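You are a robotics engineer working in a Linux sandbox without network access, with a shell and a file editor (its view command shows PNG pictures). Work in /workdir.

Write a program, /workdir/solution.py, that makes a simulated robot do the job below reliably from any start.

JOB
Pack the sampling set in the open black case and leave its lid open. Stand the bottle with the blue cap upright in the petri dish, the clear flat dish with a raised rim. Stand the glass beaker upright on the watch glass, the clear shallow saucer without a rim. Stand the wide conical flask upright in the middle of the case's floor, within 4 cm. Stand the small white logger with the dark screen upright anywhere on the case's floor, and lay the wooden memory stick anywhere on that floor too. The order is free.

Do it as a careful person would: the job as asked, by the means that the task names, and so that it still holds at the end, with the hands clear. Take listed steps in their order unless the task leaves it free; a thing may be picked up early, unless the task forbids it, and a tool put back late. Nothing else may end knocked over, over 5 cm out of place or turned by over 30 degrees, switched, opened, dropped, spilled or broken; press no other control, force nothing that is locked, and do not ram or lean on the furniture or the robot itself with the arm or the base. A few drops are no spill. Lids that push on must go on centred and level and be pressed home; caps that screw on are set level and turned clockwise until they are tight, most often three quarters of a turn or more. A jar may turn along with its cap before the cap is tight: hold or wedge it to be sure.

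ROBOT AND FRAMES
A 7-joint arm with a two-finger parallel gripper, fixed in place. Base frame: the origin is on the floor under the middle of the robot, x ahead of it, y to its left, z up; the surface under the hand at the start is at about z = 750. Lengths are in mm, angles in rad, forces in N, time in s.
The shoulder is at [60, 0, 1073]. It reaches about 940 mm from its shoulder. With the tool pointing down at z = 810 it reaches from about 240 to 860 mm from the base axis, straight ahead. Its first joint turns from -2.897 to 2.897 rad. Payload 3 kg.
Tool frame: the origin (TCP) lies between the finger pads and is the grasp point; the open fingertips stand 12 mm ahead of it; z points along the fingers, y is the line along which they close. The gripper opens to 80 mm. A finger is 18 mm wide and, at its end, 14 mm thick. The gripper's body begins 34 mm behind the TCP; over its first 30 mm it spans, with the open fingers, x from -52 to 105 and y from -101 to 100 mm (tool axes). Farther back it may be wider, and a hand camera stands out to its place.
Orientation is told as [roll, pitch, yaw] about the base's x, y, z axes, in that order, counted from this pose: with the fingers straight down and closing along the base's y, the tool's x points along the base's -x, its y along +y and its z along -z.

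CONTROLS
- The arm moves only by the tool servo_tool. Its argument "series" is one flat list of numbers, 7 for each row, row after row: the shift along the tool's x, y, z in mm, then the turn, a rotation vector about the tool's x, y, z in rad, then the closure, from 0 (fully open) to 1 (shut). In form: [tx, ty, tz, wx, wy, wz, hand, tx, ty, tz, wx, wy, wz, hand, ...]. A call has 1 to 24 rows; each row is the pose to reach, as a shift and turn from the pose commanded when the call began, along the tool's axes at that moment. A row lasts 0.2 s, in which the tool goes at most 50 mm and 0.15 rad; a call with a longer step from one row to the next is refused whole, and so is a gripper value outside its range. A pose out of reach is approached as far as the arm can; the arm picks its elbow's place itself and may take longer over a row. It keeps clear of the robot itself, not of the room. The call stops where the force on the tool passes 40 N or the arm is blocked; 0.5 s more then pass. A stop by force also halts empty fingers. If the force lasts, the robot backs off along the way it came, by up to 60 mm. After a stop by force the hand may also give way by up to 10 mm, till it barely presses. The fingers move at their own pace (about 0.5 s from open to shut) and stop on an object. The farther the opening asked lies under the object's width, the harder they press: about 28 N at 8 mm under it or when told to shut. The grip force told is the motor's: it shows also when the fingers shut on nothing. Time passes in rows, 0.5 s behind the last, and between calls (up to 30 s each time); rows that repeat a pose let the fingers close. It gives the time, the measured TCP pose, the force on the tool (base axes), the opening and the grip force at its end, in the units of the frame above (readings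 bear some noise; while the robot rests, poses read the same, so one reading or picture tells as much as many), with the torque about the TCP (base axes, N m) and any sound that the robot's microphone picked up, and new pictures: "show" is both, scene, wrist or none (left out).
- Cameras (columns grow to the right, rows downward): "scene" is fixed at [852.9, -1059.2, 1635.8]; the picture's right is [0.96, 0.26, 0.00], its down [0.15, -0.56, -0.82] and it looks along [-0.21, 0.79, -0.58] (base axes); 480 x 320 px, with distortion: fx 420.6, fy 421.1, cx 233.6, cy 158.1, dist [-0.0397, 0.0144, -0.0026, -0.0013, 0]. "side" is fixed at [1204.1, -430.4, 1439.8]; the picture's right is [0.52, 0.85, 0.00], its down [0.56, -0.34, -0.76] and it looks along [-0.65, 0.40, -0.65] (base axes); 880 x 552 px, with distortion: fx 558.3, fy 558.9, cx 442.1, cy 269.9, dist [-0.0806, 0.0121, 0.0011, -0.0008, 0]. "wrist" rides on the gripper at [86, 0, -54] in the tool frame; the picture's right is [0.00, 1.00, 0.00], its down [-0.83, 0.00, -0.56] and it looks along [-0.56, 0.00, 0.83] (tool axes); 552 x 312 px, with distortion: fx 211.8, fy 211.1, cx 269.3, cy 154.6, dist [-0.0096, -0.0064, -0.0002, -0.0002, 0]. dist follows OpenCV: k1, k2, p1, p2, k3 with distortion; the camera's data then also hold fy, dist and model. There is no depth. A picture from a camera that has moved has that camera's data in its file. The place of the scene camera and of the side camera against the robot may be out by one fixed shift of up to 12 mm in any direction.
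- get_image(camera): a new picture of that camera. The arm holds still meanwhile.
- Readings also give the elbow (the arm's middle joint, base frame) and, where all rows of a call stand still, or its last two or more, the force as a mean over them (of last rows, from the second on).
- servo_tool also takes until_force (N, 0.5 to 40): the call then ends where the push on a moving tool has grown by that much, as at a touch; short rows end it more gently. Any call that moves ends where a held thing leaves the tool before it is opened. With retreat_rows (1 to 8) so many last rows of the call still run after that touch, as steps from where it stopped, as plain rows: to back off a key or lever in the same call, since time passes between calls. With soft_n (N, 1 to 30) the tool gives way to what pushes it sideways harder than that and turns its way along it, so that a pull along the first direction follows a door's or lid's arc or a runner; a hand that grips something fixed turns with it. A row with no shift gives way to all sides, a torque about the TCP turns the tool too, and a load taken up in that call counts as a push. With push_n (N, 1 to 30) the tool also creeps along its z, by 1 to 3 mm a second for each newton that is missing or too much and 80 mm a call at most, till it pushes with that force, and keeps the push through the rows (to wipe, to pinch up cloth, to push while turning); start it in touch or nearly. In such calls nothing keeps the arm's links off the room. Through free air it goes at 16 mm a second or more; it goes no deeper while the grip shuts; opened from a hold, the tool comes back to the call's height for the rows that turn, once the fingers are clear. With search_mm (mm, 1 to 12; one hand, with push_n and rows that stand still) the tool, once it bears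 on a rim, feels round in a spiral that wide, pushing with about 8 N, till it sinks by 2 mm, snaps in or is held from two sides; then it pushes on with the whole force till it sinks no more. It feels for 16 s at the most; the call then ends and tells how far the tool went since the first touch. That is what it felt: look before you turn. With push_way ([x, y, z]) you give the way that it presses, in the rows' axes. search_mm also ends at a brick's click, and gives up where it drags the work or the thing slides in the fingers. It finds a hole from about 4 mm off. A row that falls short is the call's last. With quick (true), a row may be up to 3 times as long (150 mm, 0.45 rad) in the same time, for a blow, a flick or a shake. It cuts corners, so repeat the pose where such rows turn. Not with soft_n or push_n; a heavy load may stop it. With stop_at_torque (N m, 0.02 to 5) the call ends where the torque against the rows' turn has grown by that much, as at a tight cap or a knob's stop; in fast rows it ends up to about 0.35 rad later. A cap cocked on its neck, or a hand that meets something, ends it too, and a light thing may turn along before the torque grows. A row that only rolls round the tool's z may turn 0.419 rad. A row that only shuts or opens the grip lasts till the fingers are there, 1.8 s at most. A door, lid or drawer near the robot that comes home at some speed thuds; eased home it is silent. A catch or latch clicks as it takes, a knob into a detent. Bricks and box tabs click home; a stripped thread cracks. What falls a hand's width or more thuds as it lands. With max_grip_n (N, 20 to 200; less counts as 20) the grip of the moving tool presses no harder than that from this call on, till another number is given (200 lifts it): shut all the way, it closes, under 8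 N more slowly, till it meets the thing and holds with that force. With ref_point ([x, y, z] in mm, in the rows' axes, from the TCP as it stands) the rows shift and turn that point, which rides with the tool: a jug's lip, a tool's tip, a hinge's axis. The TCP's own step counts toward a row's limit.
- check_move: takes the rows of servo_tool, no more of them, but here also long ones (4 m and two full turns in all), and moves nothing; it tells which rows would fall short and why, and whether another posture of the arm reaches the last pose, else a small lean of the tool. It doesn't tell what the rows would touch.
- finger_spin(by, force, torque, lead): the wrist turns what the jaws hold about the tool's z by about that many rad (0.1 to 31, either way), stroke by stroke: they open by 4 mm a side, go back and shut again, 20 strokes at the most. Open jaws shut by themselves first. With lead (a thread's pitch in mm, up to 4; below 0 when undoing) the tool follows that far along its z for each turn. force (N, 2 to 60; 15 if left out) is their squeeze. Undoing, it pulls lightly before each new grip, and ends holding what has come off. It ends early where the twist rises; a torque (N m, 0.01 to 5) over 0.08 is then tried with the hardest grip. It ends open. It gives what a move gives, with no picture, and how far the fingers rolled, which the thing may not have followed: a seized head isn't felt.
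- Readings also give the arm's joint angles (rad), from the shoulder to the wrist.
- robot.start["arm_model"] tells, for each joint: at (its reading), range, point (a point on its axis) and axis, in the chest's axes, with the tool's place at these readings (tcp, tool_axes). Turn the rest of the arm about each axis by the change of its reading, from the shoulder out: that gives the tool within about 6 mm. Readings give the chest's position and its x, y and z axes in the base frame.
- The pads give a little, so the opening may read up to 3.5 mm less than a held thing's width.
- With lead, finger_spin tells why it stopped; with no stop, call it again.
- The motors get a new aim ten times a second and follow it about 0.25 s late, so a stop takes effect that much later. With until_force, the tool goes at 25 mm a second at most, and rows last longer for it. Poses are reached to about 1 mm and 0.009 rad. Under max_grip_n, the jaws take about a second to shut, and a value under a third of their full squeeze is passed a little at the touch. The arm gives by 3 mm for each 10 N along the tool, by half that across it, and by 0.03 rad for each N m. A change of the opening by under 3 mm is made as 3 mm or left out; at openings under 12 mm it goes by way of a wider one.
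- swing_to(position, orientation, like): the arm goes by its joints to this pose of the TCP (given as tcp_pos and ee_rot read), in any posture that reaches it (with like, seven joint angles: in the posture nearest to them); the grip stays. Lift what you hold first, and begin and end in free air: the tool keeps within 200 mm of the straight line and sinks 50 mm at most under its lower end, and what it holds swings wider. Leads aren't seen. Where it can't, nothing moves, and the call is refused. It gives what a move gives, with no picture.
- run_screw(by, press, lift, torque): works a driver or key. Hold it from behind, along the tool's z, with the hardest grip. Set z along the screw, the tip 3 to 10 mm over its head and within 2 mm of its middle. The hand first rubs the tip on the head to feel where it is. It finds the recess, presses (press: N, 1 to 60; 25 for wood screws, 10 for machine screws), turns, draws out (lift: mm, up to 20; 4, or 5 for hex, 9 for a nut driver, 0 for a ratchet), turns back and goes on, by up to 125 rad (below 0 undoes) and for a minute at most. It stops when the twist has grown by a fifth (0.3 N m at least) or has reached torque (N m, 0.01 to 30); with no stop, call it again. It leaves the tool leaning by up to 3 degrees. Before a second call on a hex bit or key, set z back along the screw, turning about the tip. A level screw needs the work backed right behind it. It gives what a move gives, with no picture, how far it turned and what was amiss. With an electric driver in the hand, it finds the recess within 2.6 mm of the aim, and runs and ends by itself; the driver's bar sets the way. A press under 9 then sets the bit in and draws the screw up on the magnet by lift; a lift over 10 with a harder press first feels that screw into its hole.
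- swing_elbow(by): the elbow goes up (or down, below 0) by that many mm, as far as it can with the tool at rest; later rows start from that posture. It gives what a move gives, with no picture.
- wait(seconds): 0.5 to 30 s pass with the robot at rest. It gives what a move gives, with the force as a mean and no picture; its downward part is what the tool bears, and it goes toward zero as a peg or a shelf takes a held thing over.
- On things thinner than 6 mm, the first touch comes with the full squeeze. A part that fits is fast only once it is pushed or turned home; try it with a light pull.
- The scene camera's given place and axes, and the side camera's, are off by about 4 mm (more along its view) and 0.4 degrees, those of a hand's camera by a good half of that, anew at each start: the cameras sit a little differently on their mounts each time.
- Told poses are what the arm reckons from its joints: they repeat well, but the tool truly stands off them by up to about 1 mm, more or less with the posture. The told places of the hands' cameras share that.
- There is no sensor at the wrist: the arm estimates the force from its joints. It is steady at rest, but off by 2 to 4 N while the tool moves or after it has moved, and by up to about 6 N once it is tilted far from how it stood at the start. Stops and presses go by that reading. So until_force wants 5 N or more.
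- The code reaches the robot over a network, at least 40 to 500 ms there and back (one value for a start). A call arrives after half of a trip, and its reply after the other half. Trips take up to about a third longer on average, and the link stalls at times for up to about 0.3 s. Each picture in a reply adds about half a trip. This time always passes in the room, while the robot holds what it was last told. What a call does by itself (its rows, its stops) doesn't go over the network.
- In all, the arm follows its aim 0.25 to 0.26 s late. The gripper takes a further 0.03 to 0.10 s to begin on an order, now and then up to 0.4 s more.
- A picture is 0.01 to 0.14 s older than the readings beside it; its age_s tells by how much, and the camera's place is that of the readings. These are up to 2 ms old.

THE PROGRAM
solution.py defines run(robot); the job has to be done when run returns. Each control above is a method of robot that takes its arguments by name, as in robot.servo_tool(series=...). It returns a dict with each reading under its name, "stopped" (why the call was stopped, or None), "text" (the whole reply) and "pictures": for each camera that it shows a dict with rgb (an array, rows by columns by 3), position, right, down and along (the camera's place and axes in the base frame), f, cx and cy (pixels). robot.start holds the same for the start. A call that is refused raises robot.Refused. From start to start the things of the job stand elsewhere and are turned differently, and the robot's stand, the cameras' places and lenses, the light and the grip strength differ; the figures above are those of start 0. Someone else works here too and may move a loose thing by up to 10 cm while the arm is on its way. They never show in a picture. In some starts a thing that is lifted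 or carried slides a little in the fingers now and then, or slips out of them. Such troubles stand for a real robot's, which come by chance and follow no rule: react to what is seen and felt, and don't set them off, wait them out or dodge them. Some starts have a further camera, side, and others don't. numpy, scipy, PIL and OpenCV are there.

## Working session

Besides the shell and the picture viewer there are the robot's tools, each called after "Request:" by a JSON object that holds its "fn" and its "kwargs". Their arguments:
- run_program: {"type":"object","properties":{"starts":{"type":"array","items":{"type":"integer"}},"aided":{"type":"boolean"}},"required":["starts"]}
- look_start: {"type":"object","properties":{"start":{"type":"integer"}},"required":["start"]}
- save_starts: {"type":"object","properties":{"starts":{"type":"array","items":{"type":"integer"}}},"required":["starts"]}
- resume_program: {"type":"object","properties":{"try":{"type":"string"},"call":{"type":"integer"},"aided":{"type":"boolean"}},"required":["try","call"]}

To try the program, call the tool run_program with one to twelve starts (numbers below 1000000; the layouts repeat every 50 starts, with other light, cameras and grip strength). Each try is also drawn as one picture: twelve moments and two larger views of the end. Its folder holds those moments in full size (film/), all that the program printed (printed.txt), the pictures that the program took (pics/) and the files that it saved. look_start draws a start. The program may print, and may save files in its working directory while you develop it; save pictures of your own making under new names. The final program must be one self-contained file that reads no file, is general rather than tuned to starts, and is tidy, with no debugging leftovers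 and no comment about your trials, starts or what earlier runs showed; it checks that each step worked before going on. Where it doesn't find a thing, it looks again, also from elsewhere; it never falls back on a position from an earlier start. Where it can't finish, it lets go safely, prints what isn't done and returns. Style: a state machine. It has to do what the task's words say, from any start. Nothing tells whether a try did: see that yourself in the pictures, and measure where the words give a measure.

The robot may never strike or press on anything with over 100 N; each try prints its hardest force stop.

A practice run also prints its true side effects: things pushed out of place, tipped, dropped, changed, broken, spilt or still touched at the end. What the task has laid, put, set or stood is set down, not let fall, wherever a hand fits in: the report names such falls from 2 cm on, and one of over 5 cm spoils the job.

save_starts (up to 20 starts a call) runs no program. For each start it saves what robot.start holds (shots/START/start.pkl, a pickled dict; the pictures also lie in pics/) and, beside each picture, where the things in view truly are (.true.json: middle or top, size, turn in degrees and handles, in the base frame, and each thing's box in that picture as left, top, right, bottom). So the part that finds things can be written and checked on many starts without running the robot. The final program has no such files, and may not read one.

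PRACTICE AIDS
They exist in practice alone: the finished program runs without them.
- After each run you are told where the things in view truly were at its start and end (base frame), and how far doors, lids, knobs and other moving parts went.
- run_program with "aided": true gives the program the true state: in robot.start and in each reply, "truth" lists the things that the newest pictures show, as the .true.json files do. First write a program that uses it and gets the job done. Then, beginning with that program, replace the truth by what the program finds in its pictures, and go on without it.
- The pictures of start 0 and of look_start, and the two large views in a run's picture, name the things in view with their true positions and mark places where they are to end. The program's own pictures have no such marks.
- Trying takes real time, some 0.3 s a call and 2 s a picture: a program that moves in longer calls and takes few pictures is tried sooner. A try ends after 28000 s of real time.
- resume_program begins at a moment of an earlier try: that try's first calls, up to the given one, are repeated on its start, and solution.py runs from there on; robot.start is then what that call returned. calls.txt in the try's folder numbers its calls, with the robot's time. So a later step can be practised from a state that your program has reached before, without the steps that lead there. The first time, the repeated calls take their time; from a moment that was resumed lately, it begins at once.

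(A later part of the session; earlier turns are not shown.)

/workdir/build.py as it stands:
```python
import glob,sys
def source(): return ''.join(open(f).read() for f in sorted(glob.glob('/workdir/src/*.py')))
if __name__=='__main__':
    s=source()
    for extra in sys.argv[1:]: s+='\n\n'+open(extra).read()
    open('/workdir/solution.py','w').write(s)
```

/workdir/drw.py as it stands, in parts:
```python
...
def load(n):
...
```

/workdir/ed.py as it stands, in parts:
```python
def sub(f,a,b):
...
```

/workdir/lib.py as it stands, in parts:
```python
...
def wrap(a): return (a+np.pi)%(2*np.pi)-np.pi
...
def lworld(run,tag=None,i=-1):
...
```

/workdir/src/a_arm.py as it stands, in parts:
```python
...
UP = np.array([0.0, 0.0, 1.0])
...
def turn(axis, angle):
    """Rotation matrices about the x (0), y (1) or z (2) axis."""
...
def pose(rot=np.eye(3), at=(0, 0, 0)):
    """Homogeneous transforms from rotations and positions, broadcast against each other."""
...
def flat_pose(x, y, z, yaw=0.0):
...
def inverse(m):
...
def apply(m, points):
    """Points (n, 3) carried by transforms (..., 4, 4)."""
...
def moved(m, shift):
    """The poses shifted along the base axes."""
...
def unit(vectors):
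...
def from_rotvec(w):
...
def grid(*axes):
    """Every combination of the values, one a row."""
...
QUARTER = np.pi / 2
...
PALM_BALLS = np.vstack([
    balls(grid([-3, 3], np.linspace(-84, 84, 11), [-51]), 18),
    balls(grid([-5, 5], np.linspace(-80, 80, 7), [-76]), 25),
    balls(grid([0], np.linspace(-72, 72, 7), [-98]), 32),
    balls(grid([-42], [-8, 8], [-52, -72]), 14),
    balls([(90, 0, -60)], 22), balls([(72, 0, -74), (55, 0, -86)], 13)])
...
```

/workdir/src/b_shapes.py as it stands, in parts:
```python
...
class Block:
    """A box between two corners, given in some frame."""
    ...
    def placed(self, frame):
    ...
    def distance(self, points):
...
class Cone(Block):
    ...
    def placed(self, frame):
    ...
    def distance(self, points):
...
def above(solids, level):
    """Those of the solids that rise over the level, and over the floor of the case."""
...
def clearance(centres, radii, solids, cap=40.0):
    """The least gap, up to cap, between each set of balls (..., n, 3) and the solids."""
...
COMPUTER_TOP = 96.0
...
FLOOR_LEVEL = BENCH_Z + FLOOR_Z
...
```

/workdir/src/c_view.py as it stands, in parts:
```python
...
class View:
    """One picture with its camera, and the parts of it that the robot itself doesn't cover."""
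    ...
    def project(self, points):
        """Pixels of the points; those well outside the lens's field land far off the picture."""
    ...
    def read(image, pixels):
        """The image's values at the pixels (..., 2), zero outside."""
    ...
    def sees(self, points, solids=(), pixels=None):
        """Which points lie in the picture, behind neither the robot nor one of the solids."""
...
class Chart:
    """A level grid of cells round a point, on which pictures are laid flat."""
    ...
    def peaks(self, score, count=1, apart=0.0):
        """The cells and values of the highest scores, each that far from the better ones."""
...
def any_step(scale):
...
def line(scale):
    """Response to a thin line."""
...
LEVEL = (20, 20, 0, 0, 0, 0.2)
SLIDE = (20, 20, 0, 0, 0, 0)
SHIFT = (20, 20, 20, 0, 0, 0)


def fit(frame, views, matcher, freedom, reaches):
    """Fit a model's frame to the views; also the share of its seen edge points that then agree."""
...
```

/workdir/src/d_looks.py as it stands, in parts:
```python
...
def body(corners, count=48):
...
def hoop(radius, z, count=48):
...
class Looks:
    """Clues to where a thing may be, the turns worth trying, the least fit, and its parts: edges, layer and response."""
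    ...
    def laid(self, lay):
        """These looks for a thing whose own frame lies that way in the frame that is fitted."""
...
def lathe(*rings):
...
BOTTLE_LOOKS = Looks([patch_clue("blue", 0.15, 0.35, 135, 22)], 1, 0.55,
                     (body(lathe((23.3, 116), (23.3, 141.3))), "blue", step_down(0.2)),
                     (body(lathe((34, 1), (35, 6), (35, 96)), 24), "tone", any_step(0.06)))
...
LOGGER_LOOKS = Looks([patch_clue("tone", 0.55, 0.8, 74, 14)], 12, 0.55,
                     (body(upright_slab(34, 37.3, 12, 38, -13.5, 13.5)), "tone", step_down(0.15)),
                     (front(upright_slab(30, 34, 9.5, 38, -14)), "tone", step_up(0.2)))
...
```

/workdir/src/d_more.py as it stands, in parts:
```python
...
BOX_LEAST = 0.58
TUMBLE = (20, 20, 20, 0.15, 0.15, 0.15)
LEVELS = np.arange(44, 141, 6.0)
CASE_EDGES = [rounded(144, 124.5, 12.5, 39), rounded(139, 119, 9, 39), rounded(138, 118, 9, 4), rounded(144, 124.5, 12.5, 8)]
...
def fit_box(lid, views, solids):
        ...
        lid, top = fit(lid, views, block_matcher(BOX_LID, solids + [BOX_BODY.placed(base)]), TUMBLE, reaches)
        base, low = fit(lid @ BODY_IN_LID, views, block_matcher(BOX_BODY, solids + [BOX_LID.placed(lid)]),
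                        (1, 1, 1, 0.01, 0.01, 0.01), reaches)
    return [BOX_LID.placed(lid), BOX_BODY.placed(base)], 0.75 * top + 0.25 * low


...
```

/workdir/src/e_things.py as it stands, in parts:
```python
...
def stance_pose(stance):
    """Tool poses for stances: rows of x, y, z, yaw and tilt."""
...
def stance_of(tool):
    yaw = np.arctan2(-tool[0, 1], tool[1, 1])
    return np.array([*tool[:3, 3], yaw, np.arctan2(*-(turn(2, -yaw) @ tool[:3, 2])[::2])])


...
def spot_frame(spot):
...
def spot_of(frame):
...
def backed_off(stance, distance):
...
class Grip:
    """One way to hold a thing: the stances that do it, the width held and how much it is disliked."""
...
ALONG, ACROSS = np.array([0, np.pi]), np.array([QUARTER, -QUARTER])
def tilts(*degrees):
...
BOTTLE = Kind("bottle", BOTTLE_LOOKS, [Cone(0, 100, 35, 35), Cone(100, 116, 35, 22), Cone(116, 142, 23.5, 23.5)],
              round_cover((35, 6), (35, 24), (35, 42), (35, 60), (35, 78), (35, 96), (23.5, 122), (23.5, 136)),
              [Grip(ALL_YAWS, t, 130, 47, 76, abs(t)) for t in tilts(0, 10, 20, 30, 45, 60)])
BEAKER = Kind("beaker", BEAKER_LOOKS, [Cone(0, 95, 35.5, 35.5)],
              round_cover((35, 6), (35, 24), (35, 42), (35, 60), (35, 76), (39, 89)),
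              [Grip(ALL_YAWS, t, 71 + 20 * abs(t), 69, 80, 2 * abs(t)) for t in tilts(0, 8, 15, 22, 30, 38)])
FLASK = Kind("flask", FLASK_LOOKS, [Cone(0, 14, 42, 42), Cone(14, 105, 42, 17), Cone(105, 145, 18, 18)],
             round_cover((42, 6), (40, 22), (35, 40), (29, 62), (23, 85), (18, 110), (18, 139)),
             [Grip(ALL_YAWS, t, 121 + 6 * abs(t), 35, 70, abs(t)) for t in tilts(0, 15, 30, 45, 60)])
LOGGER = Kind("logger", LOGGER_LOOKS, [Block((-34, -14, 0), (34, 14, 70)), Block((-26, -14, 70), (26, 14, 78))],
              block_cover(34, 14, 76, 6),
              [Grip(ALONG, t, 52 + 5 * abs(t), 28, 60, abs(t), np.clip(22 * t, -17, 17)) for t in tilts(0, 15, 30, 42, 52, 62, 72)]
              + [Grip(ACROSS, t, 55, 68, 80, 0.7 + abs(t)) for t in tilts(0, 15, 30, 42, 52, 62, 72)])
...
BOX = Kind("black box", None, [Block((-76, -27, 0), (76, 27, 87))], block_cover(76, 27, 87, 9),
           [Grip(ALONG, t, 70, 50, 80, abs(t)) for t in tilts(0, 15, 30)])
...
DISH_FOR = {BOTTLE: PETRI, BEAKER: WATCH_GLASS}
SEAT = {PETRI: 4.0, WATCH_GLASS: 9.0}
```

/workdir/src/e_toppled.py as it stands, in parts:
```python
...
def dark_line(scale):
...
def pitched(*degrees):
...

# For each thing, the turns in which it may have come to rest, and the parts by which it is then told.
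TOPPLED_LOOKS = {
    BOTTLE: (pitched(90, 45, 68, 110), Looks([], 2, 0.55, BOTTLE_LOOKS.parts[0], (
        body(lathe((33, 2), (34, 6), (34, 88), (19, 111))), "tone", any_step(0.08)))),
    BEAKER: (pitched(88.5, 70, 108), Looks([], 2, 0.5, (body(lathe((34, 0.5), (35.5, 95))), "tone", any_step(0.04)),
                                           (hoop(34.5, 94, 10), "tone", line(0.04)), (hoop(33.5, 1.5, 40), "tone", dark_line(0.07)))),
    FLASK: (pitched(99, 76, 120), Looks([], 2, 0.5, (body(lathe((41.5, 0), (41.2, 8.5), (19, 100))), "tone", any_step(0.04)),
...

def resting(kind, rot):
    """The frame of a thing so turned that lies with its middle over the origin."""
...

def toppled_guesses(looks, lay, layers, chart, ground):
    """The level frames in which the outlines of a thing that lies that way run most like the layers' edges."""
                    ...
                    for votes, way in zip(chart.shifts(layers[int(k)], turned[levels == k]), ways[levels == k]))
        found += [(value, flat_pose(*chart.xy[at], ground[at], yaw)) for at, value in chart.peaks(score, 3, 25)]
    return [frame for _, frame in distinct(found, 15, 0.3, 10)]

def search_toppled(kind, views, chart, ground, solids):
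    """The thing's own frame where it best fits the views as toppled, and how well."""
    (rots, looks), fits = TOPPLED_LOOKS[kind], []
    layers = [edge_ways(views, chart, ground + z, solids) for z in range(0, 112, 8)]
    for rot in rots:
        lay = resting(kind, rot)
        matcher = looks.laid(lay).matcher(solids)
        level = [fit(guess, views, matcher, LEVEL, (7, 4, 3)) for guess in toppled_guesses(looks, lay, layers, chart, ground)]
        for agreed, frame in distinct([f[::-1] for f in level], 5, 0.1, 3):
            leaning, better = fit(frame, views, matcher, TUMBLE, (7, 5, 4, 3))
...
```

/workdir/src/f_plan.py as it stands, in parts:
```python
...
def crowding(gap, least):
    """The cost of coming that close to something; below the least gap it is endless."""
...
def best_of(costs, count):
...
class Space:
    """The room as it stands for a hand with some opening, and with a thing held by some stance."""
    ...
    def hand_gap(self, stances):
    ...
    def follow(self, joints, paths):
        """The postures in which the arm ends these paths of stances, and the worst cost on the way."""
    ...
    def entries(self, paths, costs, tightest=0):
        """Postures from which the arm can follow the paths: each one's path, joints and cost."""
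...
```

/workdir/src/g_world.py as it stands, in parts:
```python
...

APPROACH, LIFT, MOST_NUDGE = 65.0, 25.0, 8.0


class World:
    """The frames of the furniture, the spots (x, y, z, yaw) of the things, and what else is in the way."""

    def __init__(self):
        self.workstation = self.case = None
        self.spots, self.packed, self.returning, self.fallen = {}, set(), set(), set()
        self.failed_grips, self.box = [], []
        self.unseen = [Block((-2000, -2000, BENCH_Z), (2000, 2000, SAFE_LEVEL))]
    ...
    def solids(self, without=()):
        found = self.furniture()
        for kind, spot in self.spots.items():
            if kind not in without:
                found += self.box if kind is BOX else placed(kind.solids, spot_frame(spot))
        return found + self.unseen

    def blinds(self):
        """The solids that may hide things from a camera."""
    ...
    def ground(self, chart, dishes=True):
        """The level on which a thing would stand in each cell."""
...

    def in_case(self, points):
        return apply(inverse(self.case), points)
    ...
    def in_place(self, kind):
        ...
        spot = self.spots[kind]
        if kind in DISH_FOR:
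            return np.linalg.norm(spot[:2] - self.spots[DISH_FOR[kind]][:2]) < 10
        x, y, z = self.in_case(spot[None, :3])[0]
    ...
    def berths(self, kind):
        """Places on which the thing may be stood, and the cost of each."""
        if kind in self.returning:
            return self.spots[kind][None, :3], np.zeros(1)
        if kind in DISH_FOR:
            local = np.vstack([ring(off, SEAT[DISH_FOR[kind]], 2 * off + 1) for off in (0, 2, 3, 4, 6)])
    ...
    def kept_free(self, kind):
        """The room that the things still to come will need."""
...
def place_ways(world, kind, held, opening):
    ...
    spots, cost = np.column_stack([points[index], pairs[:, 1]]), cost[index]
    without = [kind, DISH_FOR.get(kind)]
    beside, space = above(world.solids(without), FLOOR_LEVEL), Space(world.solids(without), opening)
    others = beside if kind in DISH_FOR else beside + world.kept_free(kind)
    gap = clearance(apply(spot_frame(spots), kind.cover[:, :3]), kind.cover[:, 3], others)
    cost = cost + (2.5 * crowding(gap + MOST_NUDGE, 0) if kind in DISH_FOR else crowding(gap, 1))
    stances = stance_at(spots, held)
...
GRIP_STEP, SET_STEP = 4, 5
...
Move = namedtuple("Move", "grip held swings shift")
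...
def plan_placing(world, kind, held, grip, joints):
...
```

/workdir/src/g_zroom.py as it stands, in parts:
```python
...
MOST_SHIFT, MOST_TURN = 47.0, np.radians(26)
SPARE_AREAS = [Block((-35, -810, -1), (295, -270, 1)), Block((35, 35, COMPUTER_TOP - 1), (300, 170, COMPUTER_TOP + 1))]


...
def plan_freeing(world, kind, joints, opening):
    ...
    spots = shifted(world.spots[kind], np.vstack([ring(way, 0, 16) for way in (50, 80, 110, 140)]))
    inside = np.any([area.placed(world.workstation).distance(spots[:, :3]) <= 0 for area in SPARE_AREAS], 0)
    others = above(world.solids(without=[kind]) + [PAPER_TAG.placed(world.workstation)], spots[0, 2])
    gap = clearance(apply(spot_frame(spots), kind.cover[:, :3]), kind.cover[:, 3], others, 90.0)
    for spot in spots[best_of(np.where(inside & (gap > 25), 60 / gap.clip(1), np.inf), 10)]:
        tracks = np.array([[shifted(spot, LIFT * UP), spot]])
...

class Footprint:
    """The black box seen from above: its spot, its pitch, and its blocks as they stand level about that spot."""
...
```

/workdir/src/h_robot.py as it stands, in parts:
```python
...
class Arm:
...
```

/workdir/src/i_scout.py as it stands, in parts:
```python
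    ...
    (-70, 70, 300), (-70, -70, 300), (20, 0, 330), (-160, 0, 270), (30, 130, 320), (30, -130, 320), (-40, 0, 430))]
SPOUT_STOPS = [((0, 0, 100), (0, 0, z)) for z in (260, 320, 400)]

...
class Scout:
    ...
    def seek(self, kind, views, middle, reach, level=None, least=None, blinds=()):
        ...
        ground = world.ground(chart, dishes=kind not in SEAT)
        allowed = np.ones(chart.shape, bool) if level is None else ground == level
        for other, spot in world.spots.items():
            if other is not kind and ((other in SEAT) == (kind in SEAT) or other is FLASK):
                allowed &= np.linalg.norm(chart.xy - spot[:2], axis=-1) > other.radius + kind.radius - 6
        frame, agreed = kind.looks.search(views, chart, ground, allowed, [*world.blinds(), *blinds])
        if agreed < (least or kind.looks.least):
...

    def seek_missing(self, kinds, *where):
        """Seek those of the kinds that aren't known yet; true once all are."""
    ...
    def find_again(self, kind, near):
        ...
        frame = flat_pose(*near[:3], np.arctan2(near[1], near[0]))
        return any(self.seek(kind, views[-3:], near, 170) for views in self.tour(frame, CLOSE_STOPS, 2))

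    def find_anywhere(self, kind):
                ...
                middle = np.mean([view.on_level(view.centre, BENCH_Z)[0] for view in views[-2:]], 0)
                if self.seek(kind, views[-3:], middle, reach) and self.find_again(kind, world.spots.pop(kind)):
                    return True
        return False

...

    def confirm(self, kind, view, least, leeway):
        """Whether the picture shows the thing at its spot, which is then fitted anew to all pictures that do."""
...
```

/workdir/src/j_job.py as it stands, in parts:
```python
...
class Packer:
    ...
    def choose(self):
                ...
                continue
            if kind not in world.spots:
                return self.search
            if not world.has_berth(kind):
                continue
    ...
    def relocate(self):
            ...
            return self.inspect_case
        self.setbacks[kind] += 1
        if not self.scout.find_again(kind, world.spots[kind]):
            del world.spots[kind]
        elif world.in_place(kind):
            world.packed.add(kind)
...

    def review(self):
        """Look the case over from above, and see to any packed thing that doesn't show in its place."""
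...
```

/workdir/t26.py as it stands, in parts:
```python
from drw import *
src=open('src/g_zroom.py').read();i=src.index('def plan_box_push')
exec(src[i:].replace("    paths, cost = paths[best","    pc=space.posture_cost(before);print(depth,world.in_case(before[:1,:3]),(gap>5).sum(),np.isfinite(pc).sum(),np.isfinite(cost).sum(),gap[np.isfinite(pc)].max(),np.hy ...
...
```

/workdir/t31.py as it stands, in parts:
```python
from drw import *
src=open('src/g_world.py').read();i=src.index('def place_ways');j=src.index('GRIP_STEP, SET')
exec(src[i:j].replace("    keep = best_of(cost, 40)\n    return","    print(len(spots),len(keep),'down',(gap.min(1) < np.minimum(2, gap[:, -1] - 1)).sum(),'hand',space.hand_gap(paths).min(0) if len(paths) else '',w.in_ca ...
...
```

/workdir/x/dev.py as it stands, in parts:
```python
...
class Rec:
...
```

```bash
cd /workdir && cp -r src /tmp/src_before_toppled && mkdir -p bak && cp -r src bak/src_026 && python - <<'EOF'
from ed import sub
s=open('src/e_toppled.py').read()
head=s[:s.index('# For each thing, the turns')];tail=s[s.index('def resting'):]
mid='''def steep_grips(yaws, height, width, opening, back=0.0):
    return [Grip(yaws, t, height, width, opening, 0, back * t) for t in tilts(35, 45, 55, 65, 75, 85)]


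# The turns in which a toppled thing may have come to rest, its looks then, and the grips by which it is stood up.
Toppled = namedtuple("Toppled", "turns looks grips")
TOPPLED = {
    BOTTLE: Toppled(pitched(90, 45, 68, 110),
                    Looks([], 2, 0.43, BOTTLE_LOOKS.parts[0],
                          (body(lathe((33, 2), (34, 6), (34, 88), (19, 111))), "tone", any_step(0.08))),
                    steep_grips(ALONG, 129, 47, 76, 3)),
    BEAKER: Toppled(pitched(88.5, 70, 108),
                    Looks([], 2, 0.42, (body(lathe((34, 0.5), (35.5, 95))), "tone", any_step(0.04)),
                          (hoop(34.5, 94, 10), "tone", line(0.04)), (hoop(33.5, 1.5, 40), "tone", dark_line(0.07))),
                    steep_grips(ALONG, 82, 69, 80, 6)),
    FLASK: Toppled(pitched(99, 76, 120),
                   Looks([], 2, 0.44, (body(lathe((41.5, 0), (41.2, 8.5), (19, 100))), "tone", any_step(0.04)),
                         (hoop(16.2, 143, 24), "tone", line(0.05)), (hoop(40.5, 1.5, 32), "tone", line(0.06))),
                   steep_grips(ALONG, 126, 35, 70, 2)),
    LOGGER: Toppled([turn(0, QUARTER), turn(0, -QUARTER), turn(1, QUARTER)],
                    Looks([], 2, 0.6, (LOGGER_LOOKS.parts[0][0], "tone", any_step(0.1)), LOGGER_LOOKS.parts[1]),
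                    steep_grips(ACROSS, 55, 68, 80, 4) + steep_grips(ALONG, 57, 28, 60, 16)),
}


'''
s=head+mid+tail
s=s.replace('def toppled_guesses(looks, lay, layers, chart, ground):','def toppled_guesses(looks, lay, layers, chart, ground, allowed):').replace('chart.peaks(score, 3, 25)','chart.peaks(score * allowed, 3, 25)')
s=s.replace('def search_toppled(kind, views, chart, ground, solids):','def search_toppled(kind, views, chart, ground, allowed, solids):')
s=s.replace('(rots, looks), fits = TOPPLED_LOOKS[kind], []','looks, fits = TOPPLED[kind].looks, []').replace('for rot in rots:','for rot in TOPPLED[kind].turns:')
s=s.replace('''        matcher = looks.laid(lay).matcher(solids)
        level = [fit(guess, views, matcher, LEVEL, (7, 4, 3)) for guess in toppled_guesses(looks, lay, layers, chart, ground)]
''','''        matcher, guesses = looks.laid(lay).matcher(solids), toppled_guesses(looks, lay, layers, chart, ground, allowed)
        level = [fit(guess, views, matcher, LEVEL, (7, 4, 3)) for guess in guesses]
''')
s+='''

def key_mark(frame, view, solids):
    """How plainly the picture shows the logger's key on the top of that frame; below 0 if it shows a bare end."""
    points = apply(frame, grid(np.arange(-18, 19), np.arange(-6, 7), [76.5]))
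    sight = view.eye - points.mean(0)
    tone = view.read(view.tone, view.project(points)).reshape(37, 13)
    uneven = np.abs(tone - np.linspace(tone[:4].mean(0), tone[-4:].mean(0), 37))[9:-9].mean() / tone.mean()
    worth = max(unit(sight) @ frame[:3, 2], 0) * (150 / np.linalg.norm(sight)) ** 2 * view.sees(points, solids).all()
    return worth * (min(uneven, 0.03) - 0.015)


def key_upwards(frame, views, solids):
    """The toppled logger's frame, turned end for end if its key shows at the other end."""
    frames = [frame, frame @ pose(turn(1, np.pi), 76 * UP)]
    return max(frames, key=lambda f: sum(key_mark(f, view, solids) for view in views))
'''
open('src/e_toppled.py','w').write(s)

sub('src/e_things.py','''    yaw = np.arctan2(-tool[0, 1], tool[1, 1])
    return np.array([*tool[:3, 3], yaw, np.arctan2(*-(turn(2, -yaw) @ tool[:3, 2])[::2])])''',
'''    yaw = np.arctan2(-tool[..., 0, 1], tool[..., 1, 1])
    along = (turn(2, -yaw) @ tool[..., :3, 2:3])[..., 0]
    return np.concatenate([tool[..., :3, 3], np.stack([yaw, np.arctan2(-along[..., 0], -along[..., 2])], -1)], -1)''')

g='src/g_world.py'
sub(g,'''APPROACH, LIFT, MOST_NUDGE = 65.0, 25.0, 8.0
''','''APPROACH, LIFT, MOST_NUDGE = 65.0, 25.0, 8.0
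SPARE_AREAS = [Block((-35, -810, -1), (295, -270, 1)), Block((35, 35, COMPUTER_TOP - 1), (300, 170, COMPUTER_TOP + 1))]
''')
sub('src/g_zroom.py','''SPARE_AREAS = [Block((-35, -810, -1), (295, -270, 1)), Block((35, 35, COMPUTER_TOP - 1), (300, 170, COMPUTER_TOP + 1))]
''','')
sub('src/g_zroom.py','''    inside = np.any([area.placed(world.workstation).distance(spots[:, :3]) <= 0 for area in SPARE_AREAS], 0)
''','')
sub('src/g_zroom.py','np.where(inside & (gap > 25)','np.where(world.spare(spots[:, :3]) & (gap > 25)')
sub(g,'''    """The frames of the furniture, the spots (x, y, z, yaw) of the things, and what else is in the way."""''',
'''    """The frames of the furniture and of toppled things, the spots (x, y, z, yaw) of the others, and what they are at."""''')
sub(g,'''        self.spots, self.packed, self.returning, self.fallen = {}, set(), set(), set()
''','''        self.spots, self.toppled = {}, {}
        self.packed, self.returning, self.fallen = set(), set(), set()
''')
sub(g,'''        for kind, spot in self.spots.items():
            if kind not in without:
                found += self.box if kind is BOX else placed(kind.solids, spot_frame(spot))
''','''        for kind, frame in {**{kind: spot_frame(spot) for kind, spot in self.spots.items()}, **self.toppled}.items():
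            if kind not in without:
                found += self.box if kind is BOX else placed(kind.solids, frame)
''')
sub(g,'''    def in_case(self, points):''','''    def vacant(self, kind, chart):
        """The cells in which no other known thing leaves too little room for this one."""
        vacant = np.ones(chart.shape, bool)
        for other, spot in self.spots.items():
            if other is not kind and ((other in SEAT) == (kind in SEAT) or other is FLASK):
                vacant &= np.linalg.norm(chart.xy - spot[:2], axis=-1) > other.radius + kind.radius - 6
        return vacant

    def spare(self, points):
        """Which of the points lie on a clear part of the bench or of the computer."""
        return np.any([area.distance(points) <= 0 for area in placed(SPARE_AREAS, self.workstation)], 0)

    def in_case(self, points):''')
sub(g,'''        if kind in self.returning:
            return self.spots[kind][None, :3], np.zeros(1)
''','''        if kind in self.returning & self.fallen:
            chart = Chart(self.spots[kind], 400, 25)
            points = chart.points(self.ground(chart)).reshape(-1, 3)
            points = points[self.spare(points) | (points[:, 2] == FLOOR_LEVEL)]
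            return points, np.linalg.norm(points - self.spots[kind][:3], axis=1) / 200
        if kind in self.returning:
            return self.spots[kind][None, :3], np.zeros(1)
''')
sub(g,'''    without = [kind, DISH_FOR.get(kind)]
    beside, space = above(world.solids(without), FLOOR_LEVEL), Space(world.solids(without), opening)
    others = beside if kind in DISH_FOR else beside + world.kept_free(kind)
''','''    dish = None if kind in world.returning & world.fallen else DISH_FOR.get(kind)
    space = Space(world.solids(without=[kind, dish]), opening)
    beside = above(space.solids, FLOOR_LEVEL)
    others = beside if dish else beside + world.kept_free(kind)
''')
sub(g,'if kind in DISH_FOR else crowding(gap, 1))','if dish else crowding(gap, 1))')
sub(g,'''    if kind in DISH_FOR:
        aside =''','''    if dish:
        aside =''')

z='src/g_zroom.py'
sub(z,'''class Footprint:''','''def righting_tracks(kind, frame):
    """Tracks of frames that turn a toppled thing upright on the edge of its foot, and their costs."""
    axis, lean = unit(np.cross(UP, frame[:3, 2])), np.arccos(frame[2, 2])
    down = np.cross(axis, frame[:3, 2])
    edge = frame[:3, 3] + down * np.abs(down @ frame[:3, :3] * kind.solids[0].half)[:2].max()
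    drag, rise, spin = grid([0, 45, 90], [8, 50], np.radians([0, 40, -40, 80, -80, 120, -120])).T[..., None]
    share = np.linspace(0, 1, 9)
    way = (drag * share)[..., None] * np.cross(axis, UP) + (rise * share ** 2)[..., None] * UP
    turns = turn(2, spin * share ** 1.5) @ from_rotvec(-lean * share[:, None] * axis)
    return pose(turns, edge + way) @ moved(frame, -edge), (drag / 150 + rise / 40 + np.abs(spin) / 3)[:, 0]


def plan_righting(world, kind, joints, opening):
    """The move that stands a toppled thing up, such that it can then be set down somewhere; or None."""
    tracks, costs = righting_tracks(kind, world.toppled[kind])
    solids, options = world.solids(without=[kind]), []
    gap = clearance(apply(tracks, kind.cover[:, :3]), kind.cover[:, 3], above(solids, tracks[0, 0, 2, 3] - 45))
    costs = costs + np.maximum(np.minimum(gap[:, :1], 3) - gap, 0).max(1) ** 2 / 10
    for grip in TOPPLED[kind].grips:
        for held in grip.stances[np.abs((tracks[0, 0] @ stance_pose(grip.stances))[:, 2, 1]) < 0.3]:
            arcs, space = stance_of(tracks @ stance_pose(held)), Space(solids, grip.opening)
            paths = np.concatenate([backed_off(arcs[:, :1], np.linspace(APPROACH, 0, 5)[:-1, None]), arcs], 1)
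            cost = costs + crowding(space.hand_gap(paths).min(1), 0.5) + world.failed_grips.count(grip)
            keep = best_of(np.where(costs < 8, cost, np.inf), 30)
            index, postures, cost = space.entries(paths[keep], cost[keep], GRIP_STEP)
            if len(cost):
                options.append((cost.min(), grip, held, arcs[keep[index]], postures, cost))
    for _, grip, held, arcs, postures, cost in sorted(options, key=lambda o: o[0])[:6]:
        route, after = Space(world.solids(), max(opening, grip.opening)).route(joints, postures, cost), copy(world)
        if route:
            swings, k = route
            after.spots = {**world.spots, kind: spot_of(stance_pose(arcs[k, -1]) @ inverse(stance_pose(held)))}
            after.returning = {kind}
            if plan_placing(after, kind, held, grip, Space(solids, 0).follow(postures[k], arcs[k, None])[0][0]):
                return Move(grip, held, swings, arcs[k])
    return None


class Footprint:''')

i='src/i_scout.py'
sub(i,'''SPOUT_STOPS =''','''TOPPLED_STOPS = [((x, 0, 0), (4 * x, 0, z)) for x, z in ((35, 140), (-35, 140), (0, 260))]
SPOUT_STOPS =''')
sub(i,'''        allowed = np.ones(chart.shape, bool) if level is None else ground == level
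        for other, spot in world.spots.items():
            if other is not kind and ((other in SEAT) == (kind in SEAT) or other is FLASK):
                allowed &= np.linalg.norm(chart.xy - spot[:2], axis=-1) > other.radius + kind.radius - 6
''','''        allowed = world.vacant(kind, chart) & (level is None or ground == level)
''')
sub(i,'''    def seek_missing(self''','''    def seek_toppled(self, kind, views, middle, reach):
        """Search the pictures for the thing as toppled, and see from close by whether it is, or stands after all."""
        if kind not in TOPPLED:
            return False
        world, chart, looks = self.world, Chart(middle, reach, 3), TOPPLED[kind].looks
        frame, agreed = search_toppled(kind, views, chart, world.ground(chart), world.vacant(kind, chart), world.blinds())
        if agreed < looks.least:
            return False
        middle, matcher = apply(frame, [kind.height / 2 * UP])[0], looks.matcher(world.blinds())
        world.toppled[kind] = frame
        close = next(self.tour(flat_pose(*middle, np.arctan2(frame[1, 2], frame[0, 2])), TOPPLED_STOPS, 3), [])
        frame, agreed = fit(world.toppled.pop(kind), views + close, matcher, TUMBLE, (5, 4, 3))
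        if self.seek(kind, views + close, middle, 40, least=max(kind.looks.least, agreed - 0.05)):
            return True
        if fit(frame, close, matcher, QUIVER, (3,))[1] < looks.least - 0.05:
            return False
        world.toppled[kind] = key_upwards(frame, views + close, world.blinds()) if kind is LOGGER else frame
        world.spots.pop(kind, None)
        world.fallen.add(kind)
        return True

    def seek_missing(self''')
sub(i,'''        return any(self.seek(kind, views[-3:], near, 170) for views in self.tour(frame, CLOSE_STOPS, 2))
''','''        for views in self.tour(frame, CLOSE_STOPS, 2):
            stands = self.seek(kind, views[-3:], near, 170)
            doubtful = kind in self.world.fallen or (len(views) > 2 and not stands)
            if (doubtful and self.seek_toppled(kind, views[-3:], near, 200)) or stands:
                return True
        return False
''')
sub(i,'''                if self.seek(kind, views[-3:], middle, reach) and self.find_again(kind, world.spots.pop(kind)):
                    return True
''','''                where = views[-3:], middle, reach
                if self.seek(kind, *where) and self.find_again(kind, world.spots.pop(kind)):
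                    return True
                if kind in world.fallen and self.seek_toppled(kind, *where):
                    return True
''')
sub(i,'''    def confirm(self, kind''','''    def shows_toppled(self, kind, view):
        return fit(self.world.toppled[kind], [view], TOPPLED[kind].looks.matcher(self.world.blinds()), QUIVER, (5, 3))[1] > 0.2

    def confirm(self, kind''')
sub('src/c_view.py','''SHIFT = (20, 20, 20, 0, 0, 0)
''','''SHIFT = (20, 20, 20, 0, 0, 0)
TUMBLE = (20, 20, 20, 0.15, 0.15, 0.15)
QUIVER = (1, 1, 1, 0.01, 0.01, 0.01)
''')
sub('src/d_more.py','''TUMBLE = (20, 20, 20, 0.15, 0.15, 0.15)
''','')
sub('src/d_more.py','''(lid)]),
                        (1, 1, 1, 0.01, 0.01, 0.01), reaches)''','''(lid)]), QUIVER, reaches)''')

j='src/j_job.py'
sub(j,'''            if kind not in world.spots:
                return self.search
''','''            if kind in world.toppled:
                self.move = plan_righting(world, kind, *hand)
                if self.move:
                    return self.take_toppled
                continue
            if kind not in world.spots:
                return self.search
''')
sub(j,'''        self.setbacks[kind] += 1
        if not self.scout.find_again''','''        self.setbacks[kind] += 1
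        if kind in world.toppled:
            world.spots[kind] = spot_of(world.toppled.pop(kind))
        if not self.scout.find_again''')
sub(j,'''    def review(self):''','''    def take_toppled(self):
        """Grip a toppled thing by its upper end, seeing on the way that it still lies there."""
        arm, grip = self.arm, self.move.grip
        arm.jaws(max(arm.asked, grip.opening))
        if not arm.swing(self.move.swings) or not self.scout.shows_toppled(self.kind, arm.view()):
            return self.relocate
        arm.jaws(grip.opening)
        if arm.slide((self.move.shift[0], 5), until_force=7):
            arm.jaws(grip.width - FIRM_SQUEEZE)
            if self.holding():
                return self.stand_up
        self.world.failed_grips.append(grip)
        self.let_go()
        return self.relocate

    def stand_up(self):
        """Turn the thing upright about its foot, to be set down nearby; if that is blocked, lay it back."""
        arm, world, arc = self.arm, self.world, self.move.shift
        if arm.slide(*[(stance, 5) for stance in arc[1:]], until_force=15) and self.holding():
            del world.toppled[self.kind]
            world.spots[self.kind] = spot_of(self.held_frame())
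            world.returning.add(self.kind)
            return self.hoist
        reached = np.argmin(np.abs(arc[:, 4] - arm.stance[4]))
        arm.slide(*[(stance, 5) for stance in arc[reached::-1]], until_force=10)
        world.failed_grips.append(self.move.grip)
        self.let_go()
        return self.relocate

    def review(self):''')
EOF
cat > t56.py <<'EOF'
from lib import *
K={'bottle':BOTTLE,'beaker':BEAKER,'flask':FLASK,'logger':LOGGER}
def mk(d): v=View.__new__(View);v.__dict__=d;return v
for k,T in TOPPLED.items(): print(k.name,[round(float(clearance(apply(stance_pose(g.stances[:1]), PALM_BALLS[:, :3]), PALM_BALLS[:, 3], k.solids)[0])) for g in T.grips])
C=pickle.load(open('/tmp/lying.pkl','rb'))
for c in C[int(sys.argv[1])::2]:
    kind=K[c['k']];w,d=lworld(c['run'],'relocate '+c['k'],-1);near=w.spots.pop(kind);V=[mk(x) for x in c['V']];t=c['t']
    chart=Chart(near,200,3);f,g=search_toppled(kind,V[:4],chart,w.ground(chart),w.vacant(kind,chart),w.blinds())
    if kind is LOGGER:
        key=c['all'].get('logger key');ff=f@pose(turn(1,np.pi),76*UP)
        if np.linalg.norm(apply(f,[77*UP])[0]-key['centre'])>np.linalg.norm(apply(ff,[77*UP])[0]-key['centre']): f,ff=ff,f
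        print('   key',np.array([1000*key_mark(f,v,w.blinds()) for v in V]),np.array([1000*key_mark(ff,v,w.blinds()) for v in V]))
    w.toppled[kind]=f;w.fallen.add(kind);t0=time.time();m=plan_righting(w,kind,d['joints'],80)
    print(c['run'],c['k'],f'{g:.2f}',t['centre'],t['tilt'],m and (np.degrees(m.shift[[0,-1],4]).round(),np.degrees(wrap(m.shift[-1,3]-m.shift[0,3])).round(),m.shift[-1,2].round()),f'{time.time()-t0:.0f}s',flush=True)
EOF
(timeout 570 python t56.py 0 > /tmp/a.txt 2>&1 &) ; timeout 570 python t56.py 1; sleep 20; cat /tmp/a.txt
```

```text
bottle [12, 11, 9, 9, 9, 11, 11, 9, 9, 9, 11, 7]
beaker [6, 3, 2, 1, 4, 9, 9, 4, 1, 2, 3, 6]
flask [13, 15, 12, 9, 8, 8, 8, 8, 9, 12, 15, 18]
logger [24, 22, 18, 13, 10, 8, 8, 10, 13, 18, 22, 24, 22, 18, 13, 10, 9, 7, 7, 9, 10, 13, 18, 22]
027_start13 beaker 0.58 [386.0, 364.0, 783.0] 89 (array([-11.,  75.]), np.float64(40.0), np.float64(836.0)) 1s
027_start14 bottle 0.62 [464.0, 177.0, 785.0] 90 None 1s
   key [ 0.    0.   -0.05  0.    0.34  0.02  0.03] [0.   0.   0.   0.22 0.   0.   0.  ]
027_start15 logger 0.75 [909.0, -56.0, 779.0] 101 None 0s
027_start19 bottle 0.57 [369.0, -153.0, 785.0] 90 (array([ 55., -35.]), np.float64(0.0), np.float64(887.0)) 2s
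027_start23 beaker 0.52 [198.0, 380.0, 784.0] 89 None 2s
   key [0.   0.   0.   0.36 0.   0.   0.  ] [ 0.1  -0.    0.14  0.    0.37  0.2   0.05]
027_start3 logger 0.84 [439.0, -255.0, 768.0] 90 None 0s
   key [-0.02  0.    0.    0.    0.36  0.    0.  ] [0.   0.45 0.01 0.   0.   0.14 0.  ]
027_start4 logger 0.82 [903.0, 68.0, 860.0] 90 None 0s
   key [0.11 0.34 0.54 0.   0.36 0.77 0.12] [ 0. -0.  0.  0.  0.  0.  0.]
027_start8 logger 0.73 [603.0, 431.0, 790.0] 90 (array([-15.,  75.]), np.float64(-40.0), np.float64(838.0)) 1s
027_start8 bottle 0.68 [455.0, 23.0, 821.0] 40 (array([85., 45.]), np.float64(-0.0), np.float64(885.0)) 1s
   key [ 0.    0.   -0.    0.    0.42  0.   -0.  ] [ 0.   -0.28  0.18  0.07  0.   -0.47 -0.03]
027_start9 logger 0.92 [522.0, -184.0, 768.0] 90 None 1s
024_start226 bottle 0.54 [541.0, -348.0, 789.0] 90 None 0s
bottle [12, 11, 9, 9, 9, 11, 11, 9, 9, 9, 11, 7]
beaker [6, 3, 2, 1, 4, 9, 9, 4, 1, 2, 3, 6]
flask [13, 15, 12, 9, 8, 8, 8, 8, 9, 12, 15, 18]
logger [24, 22, 18, 13, 10, 8, 8, 10, 13, 18, 22, 24, 22, 18, 13, 10, 9, 7, 7, 9, 10, 13, 18, 22]
027_start10 flask 0.55 [209.0, -445.0, 780.0] 99 (array([ 53., -45.]), np.float64(41.0), np.float64(881.0)) 3s
   key [ 1.11  0.61  0.13  0.17 -0.16  0.    0.46] [-0.  0. -0.  0.  0.  0.  0.]
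027_start14 logger 0.83 [724.0, -3.0, 788.0] 90 (array([ 52., -35.]), np.float64(0.0), np.float64(814.0)) 1s
027_start14 flask 0.57 [534.0, 74.0, 809.0] 74 (array([ 31., -45.]), np.float64(40.0), np.float64(883.0)) 1s
027_start15 beaker 0.64 [478.0, 113.0, 783.0] 89 (array([-3., 85.]), np.float64(42.0), np.float64(836.0)) 1s
   key [0.   0.   0.   0.   0.41 0.   0.  ] [ 0.    1.2   0.05  0.72  0.    0.35 -0.01]
027_start23 logger 0.87 [524.0, 262.0, 768.0] 90 (array([-15.,  75.]), np.float64(0.0), np.float64(818.0)) 1s
027_start23 flask 0.62 [506.0, -76.0, 780.0] 99 (array([ 44., -55.]), np.float64(40.0), np.float64(886.0)) 1s
027_start3 flask 0.63 [269.0, -502.0, 780.0] 99 (array([-14.,  85.]), np.float64(0.0), np.float64(886.0)) 1s
027_start4 bottle 0.59 [438.0, -27.0, 785.0] 90 (array([ 45., -45.]), np.float64(0.0), np.float64(887.0)) 1s
027_start8 beaker 0.56 [306.0, 273.0, 783.0] 90 None 9s
027_start8 flask 0.60 [442.0, -118.0, 780.0] 99 (array([ 54., -45.]), np.float64(40.0), np.float64(886.0)) 1s
026_start268 beaker 0.50 [277.0, 258.0, 784.0] 88 (array([ 44., -45.]), np.float64(0.0), np.float64(841.0)) 10s
```

```bash
cd /workdir && cat > t57.py <<'EOF'
from lib import *
K={'bottle':BOTTLE,'beaker':BEAKER,'flask':FLASK,'logger':LOGGER}
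def mk(d): v=View.__new__(View);v.__dict__=d;return v
def problems():
    if not os.path.exists('/tmp/frames.pkl'):
        out=[]
        for c in pickle.load(open('/tmp/lying.pkl','rb')):
            kind=K[c['k']];w,d=lworld(c['run'],'relocate '+c['k'],-1);near=w.spots.pop(kind);V=[mk(x) for x in c['V']]
            chart=Chart(near,200,3);f,g=search_toppled(kind,V[:4],chart,w.ground(chart),w.vacant(kind,chart),w.blinds())
            if kind is LOGGER:
                key=c['all'].get('logger key');ff=f@pose(turn(1,np.pi),76*UP)
                if np.linalg.norm(apply(f,[77*UP])[0]-key['centre'])>np.linalg.norm(apply(ff,[77*UP])[0]-key['centre']): f=ff
            out.append((c['run'],c['k'],f))
        pickle.dump(out,open('/tmp/frames.pkl','wb'))
    for run,k,f in pickle.load(open('/tmp/frames.pkl','rb')):
        w,d=lworld(run,'relocate '+k,-1);kind=K[k];w.spots.pop(kind);w.toppled[kind]=f;w.fallen.add(kind);yield run,kind,w,d
if __name__=='__main__':
  for run,kind,w,d in problems():
    if plan_righting(w,kind,d['joints'],80): continue
    f=w.toppled[kind];tracks,costs=righting_tracks(kind,f);solids=w.solids(without=[kind])
    gap = clearance(apply(tracks, kind.cover[:, :3]), kind.cover[:, 3], above(solids, tracks[0, 0, 2, 3] - 45))
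    costs = costs + np.maximum(np.minimum(gap[:, :1], 3) - gap, 0).max(1) ** 2 / 10
    print(run,kind.name,'foot',f[:3,3],'axis',f[:3,2],'case',w.in_case([f[:3,3],apply(f,[kind.height*UP])[0]])[:,:2].round().tolist(),'tracks',(costs<8).sum(),'gap0',gap[0,0].round())
    for grip in TOPPLED[kind].grips:
        for held in grip.stances[np.abs((tracks[0, 0] @ stance_pose(grip.stances))[:, 2, 1]) < 0.3]:
            arcs, space = stance_of(tracks @ stance_pose(held)), Space(solids, grip.opening)
            if abs(arcs[0,0,4])>1.5: continue
            paths = np.concatenate([backed_off(arcs[:, :1], np.linspace(APPROACH, 0, 5)[:-1, None]), arcs], 1)
            g=space.hand_gap(paths);ok=(g.min(1)>.5)&(costs<8)
            print('    tilt %4.0f gap %4.0f pick %d arcs %2d entries %d'%(np.degrees(arcs[0,0,4]),g[0,:5].min(),len(space.entries(paths[:1,:5],np.zeros(1),4)[0]),ok.sum(),len(space.entries(paths[ok],costs[ok],4)[0])),end='|')
    print()
EOF
timeout 570 python t57.py | sed 's/|    /|/g; s/tilt //g; s/  */ /g'
```

```text
027_start14 bottle foot [404.15 139.9 785. ] axis [0.86 0.52 0. ] case [[-197.0, -220.0], [-199.0, -78.0]] tracks 40 gap0 18.0
 5 gap 1 pick 5 arcs 30 entries 0| 15 gap 1 pick 5 arcs 30 entries 0| 25 gap 1 pick 5 arcs 31 entries 0| 35 gap -0 pick 5 arcs 0 entries 0| 45 gap -2 pick 0 arcs 0 entries 0| 55 gap -3 pick 0 arcs 0 entries 0| -55 gap -24 pick 0 arcs 0 entries 0| -45 gap -6 pick 0 arcs 0 entries 0| -35 gap -0 pick 4 arcs 0 entries 0| -25 gap 1 pick 4 arcs 35 entries 0| -15 gap 1 pick 4 arcs 32 entries 0| -5 gap 1 pick 4 arcs 31 entries 0|
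027_start15 logger foot [871.81 -67.04 774.94] axis [0.96 0.29 0.02] case [[-263.0, -204.0], [-338.0, -225.0]] tracks 42 gap0 -25.0
 4 gap -19 pick 0 arcs 0 entries 0| 14 gap -20 pick 0 arcs 0 entries 0| 24 gap -23 pick 0 arcs 0 entries 0| 34 gap -31 pick 0 arcs 0 entries 0| 44 gap -41 pick 0 arcs 0 entries 0| 54 gap -52 pick 0 arcs 0 entries 0| -54 gap -52 pick 0 arcs 0 entries 0| -44 gap -41 pick 0 arcs 0 entries 0| -34 gap -31 pick 0 arcs 0 entries 0| -24 gap -23 pick 0 arcs 0 entries 0| -14 gap -20 pick 0 arcs 0 entries 0| -4 gap -19 pick 0 arcs 0 entries 0|
027_start23 beaker foot [242.27 361.46 782.34] axis [-0.9 0.44 0.01] case [[-141.0, -309.0], [-183.0, -394.0]] tracks 42 gap0 -12.0
 4 gap 2 pick 4 arcs 6 entries 3| 14 gap 0 pick 4 arcs 0 entries 0| 24 gap -1 pick 4 arcs 0 entries 0| 34 gap -2 pick 0 arcs 0 entries 0| 44 gap -3 pick 0 arcs 0 entries 0| 54 gap -4 pick 0 arcs 0 entries 0| -54 gap -23 pick 0 arcs 0 entries 0| -44 gap -4 pick 0 arcs 0 entries 0| -34 gap -2 pick 0 arcs 0 entries 0| -24 gap -1 pick 0 arcs 0 entries 0| -14 gap 0 pick 0 arcs 0 entries 0| -4 gap 2 pick 2 arcs 27 entries 6|
027_start3 logger foot [ 476.55 -254.02 768.5 ] axis [-1. -0.02 -0. ] case [[62.0, -33.0], [119.0, -87.0]] tracks 33 gap0 0.0
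 5 gap -8 pick 0 arcs 0 entries 0| 15 gap -11 pick 0 arcs 0 entries 0| 25 gap -24 pick 0 arcs 0 entries 0| 35 gap -34 pick 0 arcs 0 entries 0| 45 gap -42 pick 0 arcs 0 entries 0| 55 gap -43 pick 0 arcs 0 entries 0| -55 gap -43 pick 0 arcs 0 entries 0| -45 gap -42 pick 5 arcs 0 entries 0| -35 gap -34 pick 5 arcs 0 entries 0| -25 gap -24 pick 6 arcs 0 entries 0| -15 gap -11 pick 7 arcs 0 entries 0| -5 gap -8 pick 5 arcs 0 entries 0|
027_start4 logger foot [918.49 34.84 860.5 ] axis [-0.41 0.91 0. ] case [[-455.0, 77.0], [-483.0, 4.0]] tracks 42 gap0 -0.0
 5 gap 7 pick 0 arcs 14 entries 0| 15 gap 7 pick 0 arcs 21 entries 0| 25 gap 4 pick 0 arcs 22 entries 0| 35 gap -5 pick 0 arcs 0 entries 0| 45 gap -14 pick 0 arcs 0 entries 0| 55 gap -22 pick 0 arcs 0 entries 0| -55 gap -44 pick 0 arcs 0 entries 0| -45 gap -26 pick 0 arcs 0 entries 0| -35 gap -17 pick 0 arcs 0 entries 0| -25 gap 2 pick 0 arcs 26 entries 0| -15 gap 7 pick 0 arcs 26 entries 0| -5 gap 7 pick 0 arcs 26 entries 0|
027_start8 beaker foot [350.2 258. 782.41] axis [-0.96 0.28 0.02] case [[-91.0, -249.0], [-119.0, -339.0]] tracks 42 gap0 40.0
 4 gap 31 pick 3 arcs 11 entries 4| 14 gap 29 pick 3 arcs 19 entries 0| 24 gap 28 pick 5 arcs 34 entries 3| 34 gap 27 pick 5 arcs 34 entries 8| 44 gap 26 pick 0 arcs 42 entries 0| 54 gap 20 pick 0 arcs 42 entries 0| -54 gap -21 pick 0 arcs 0 entries 0| -44 gap -2 pick 0 arcs 0 entries 0| -34 gap 18 pick 0 arcs 42 entries 0| -24 gap 28 pick 0 arcs 42 entries 0| -14 gap 29 pick 0 arcs 40 entries 0| -4 gap 31 pick 3 arcs 36 entries 21|
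027_start9 logger foot [ 502.34 -216.19 768.5 ] axis [ 0.53 0.85 -0. ] case [[18.0, -43.0], [-58.0, -60.0]] tracks 42 gap0 27.0
 5 gap 1 pick 5 arcs 0 entries 0| 15 gap 0 pick 5 arcs 0 entries 0| 25 gap -1 pick 5 arcs 0 entries 0| 35 gap -3 pick 5 arcs 0 entries 0| 45 gap -6 pick 5 arcs 0 entries 0| 55 gap -10 pick 5 arcs 0 entries 0| -55 gap -40 pick 2 arcs 0 entries 0| -45 gap -26 pick 3 arcs 0 entries 0| -35 gap -25 pick 3 arcs 0 entries 0| -25 gap -23 pick 1 arcs 0 entries 0| -15 gap -3 pick 2 arcs 0 entries 0| -5 gap 1 pick 3 arcs 24 entries 9|
024_start226 bottle foot [ 508.15 -289.24 789. ] axis [ 0.49 -0.87 0. ] case [[-87.0, 2.0], [39.0, -65.0]] tracks 33 gap0 -4.0
 5 gap -32 pick 4 arcs 0 entries 0| 15 gap -32 pick 5 arcs 0 entries 0| 25 gap -31 pick 5 arcs 0 entries 0| 35 gap -32 pick 0 arcs 0 entries 0| 45 gap -33 pick 0 arcs 0 entries 0| 55 gap -33 pick 0 arcs 0 entries 0| -55 gap -36 pick 0 arcs 0 entries 0| -45 gap -33 pick 0 arcs 0 entries 0| -35 gap -32 pick 0 arcs 0 entries 0| -25 gap -31 pick 5 arcs 0 entries 0| -15 gap -32 pick 5 arcs 0 entries 0| -5 gap -32 pick 4 arcs 0 entries 0|
```

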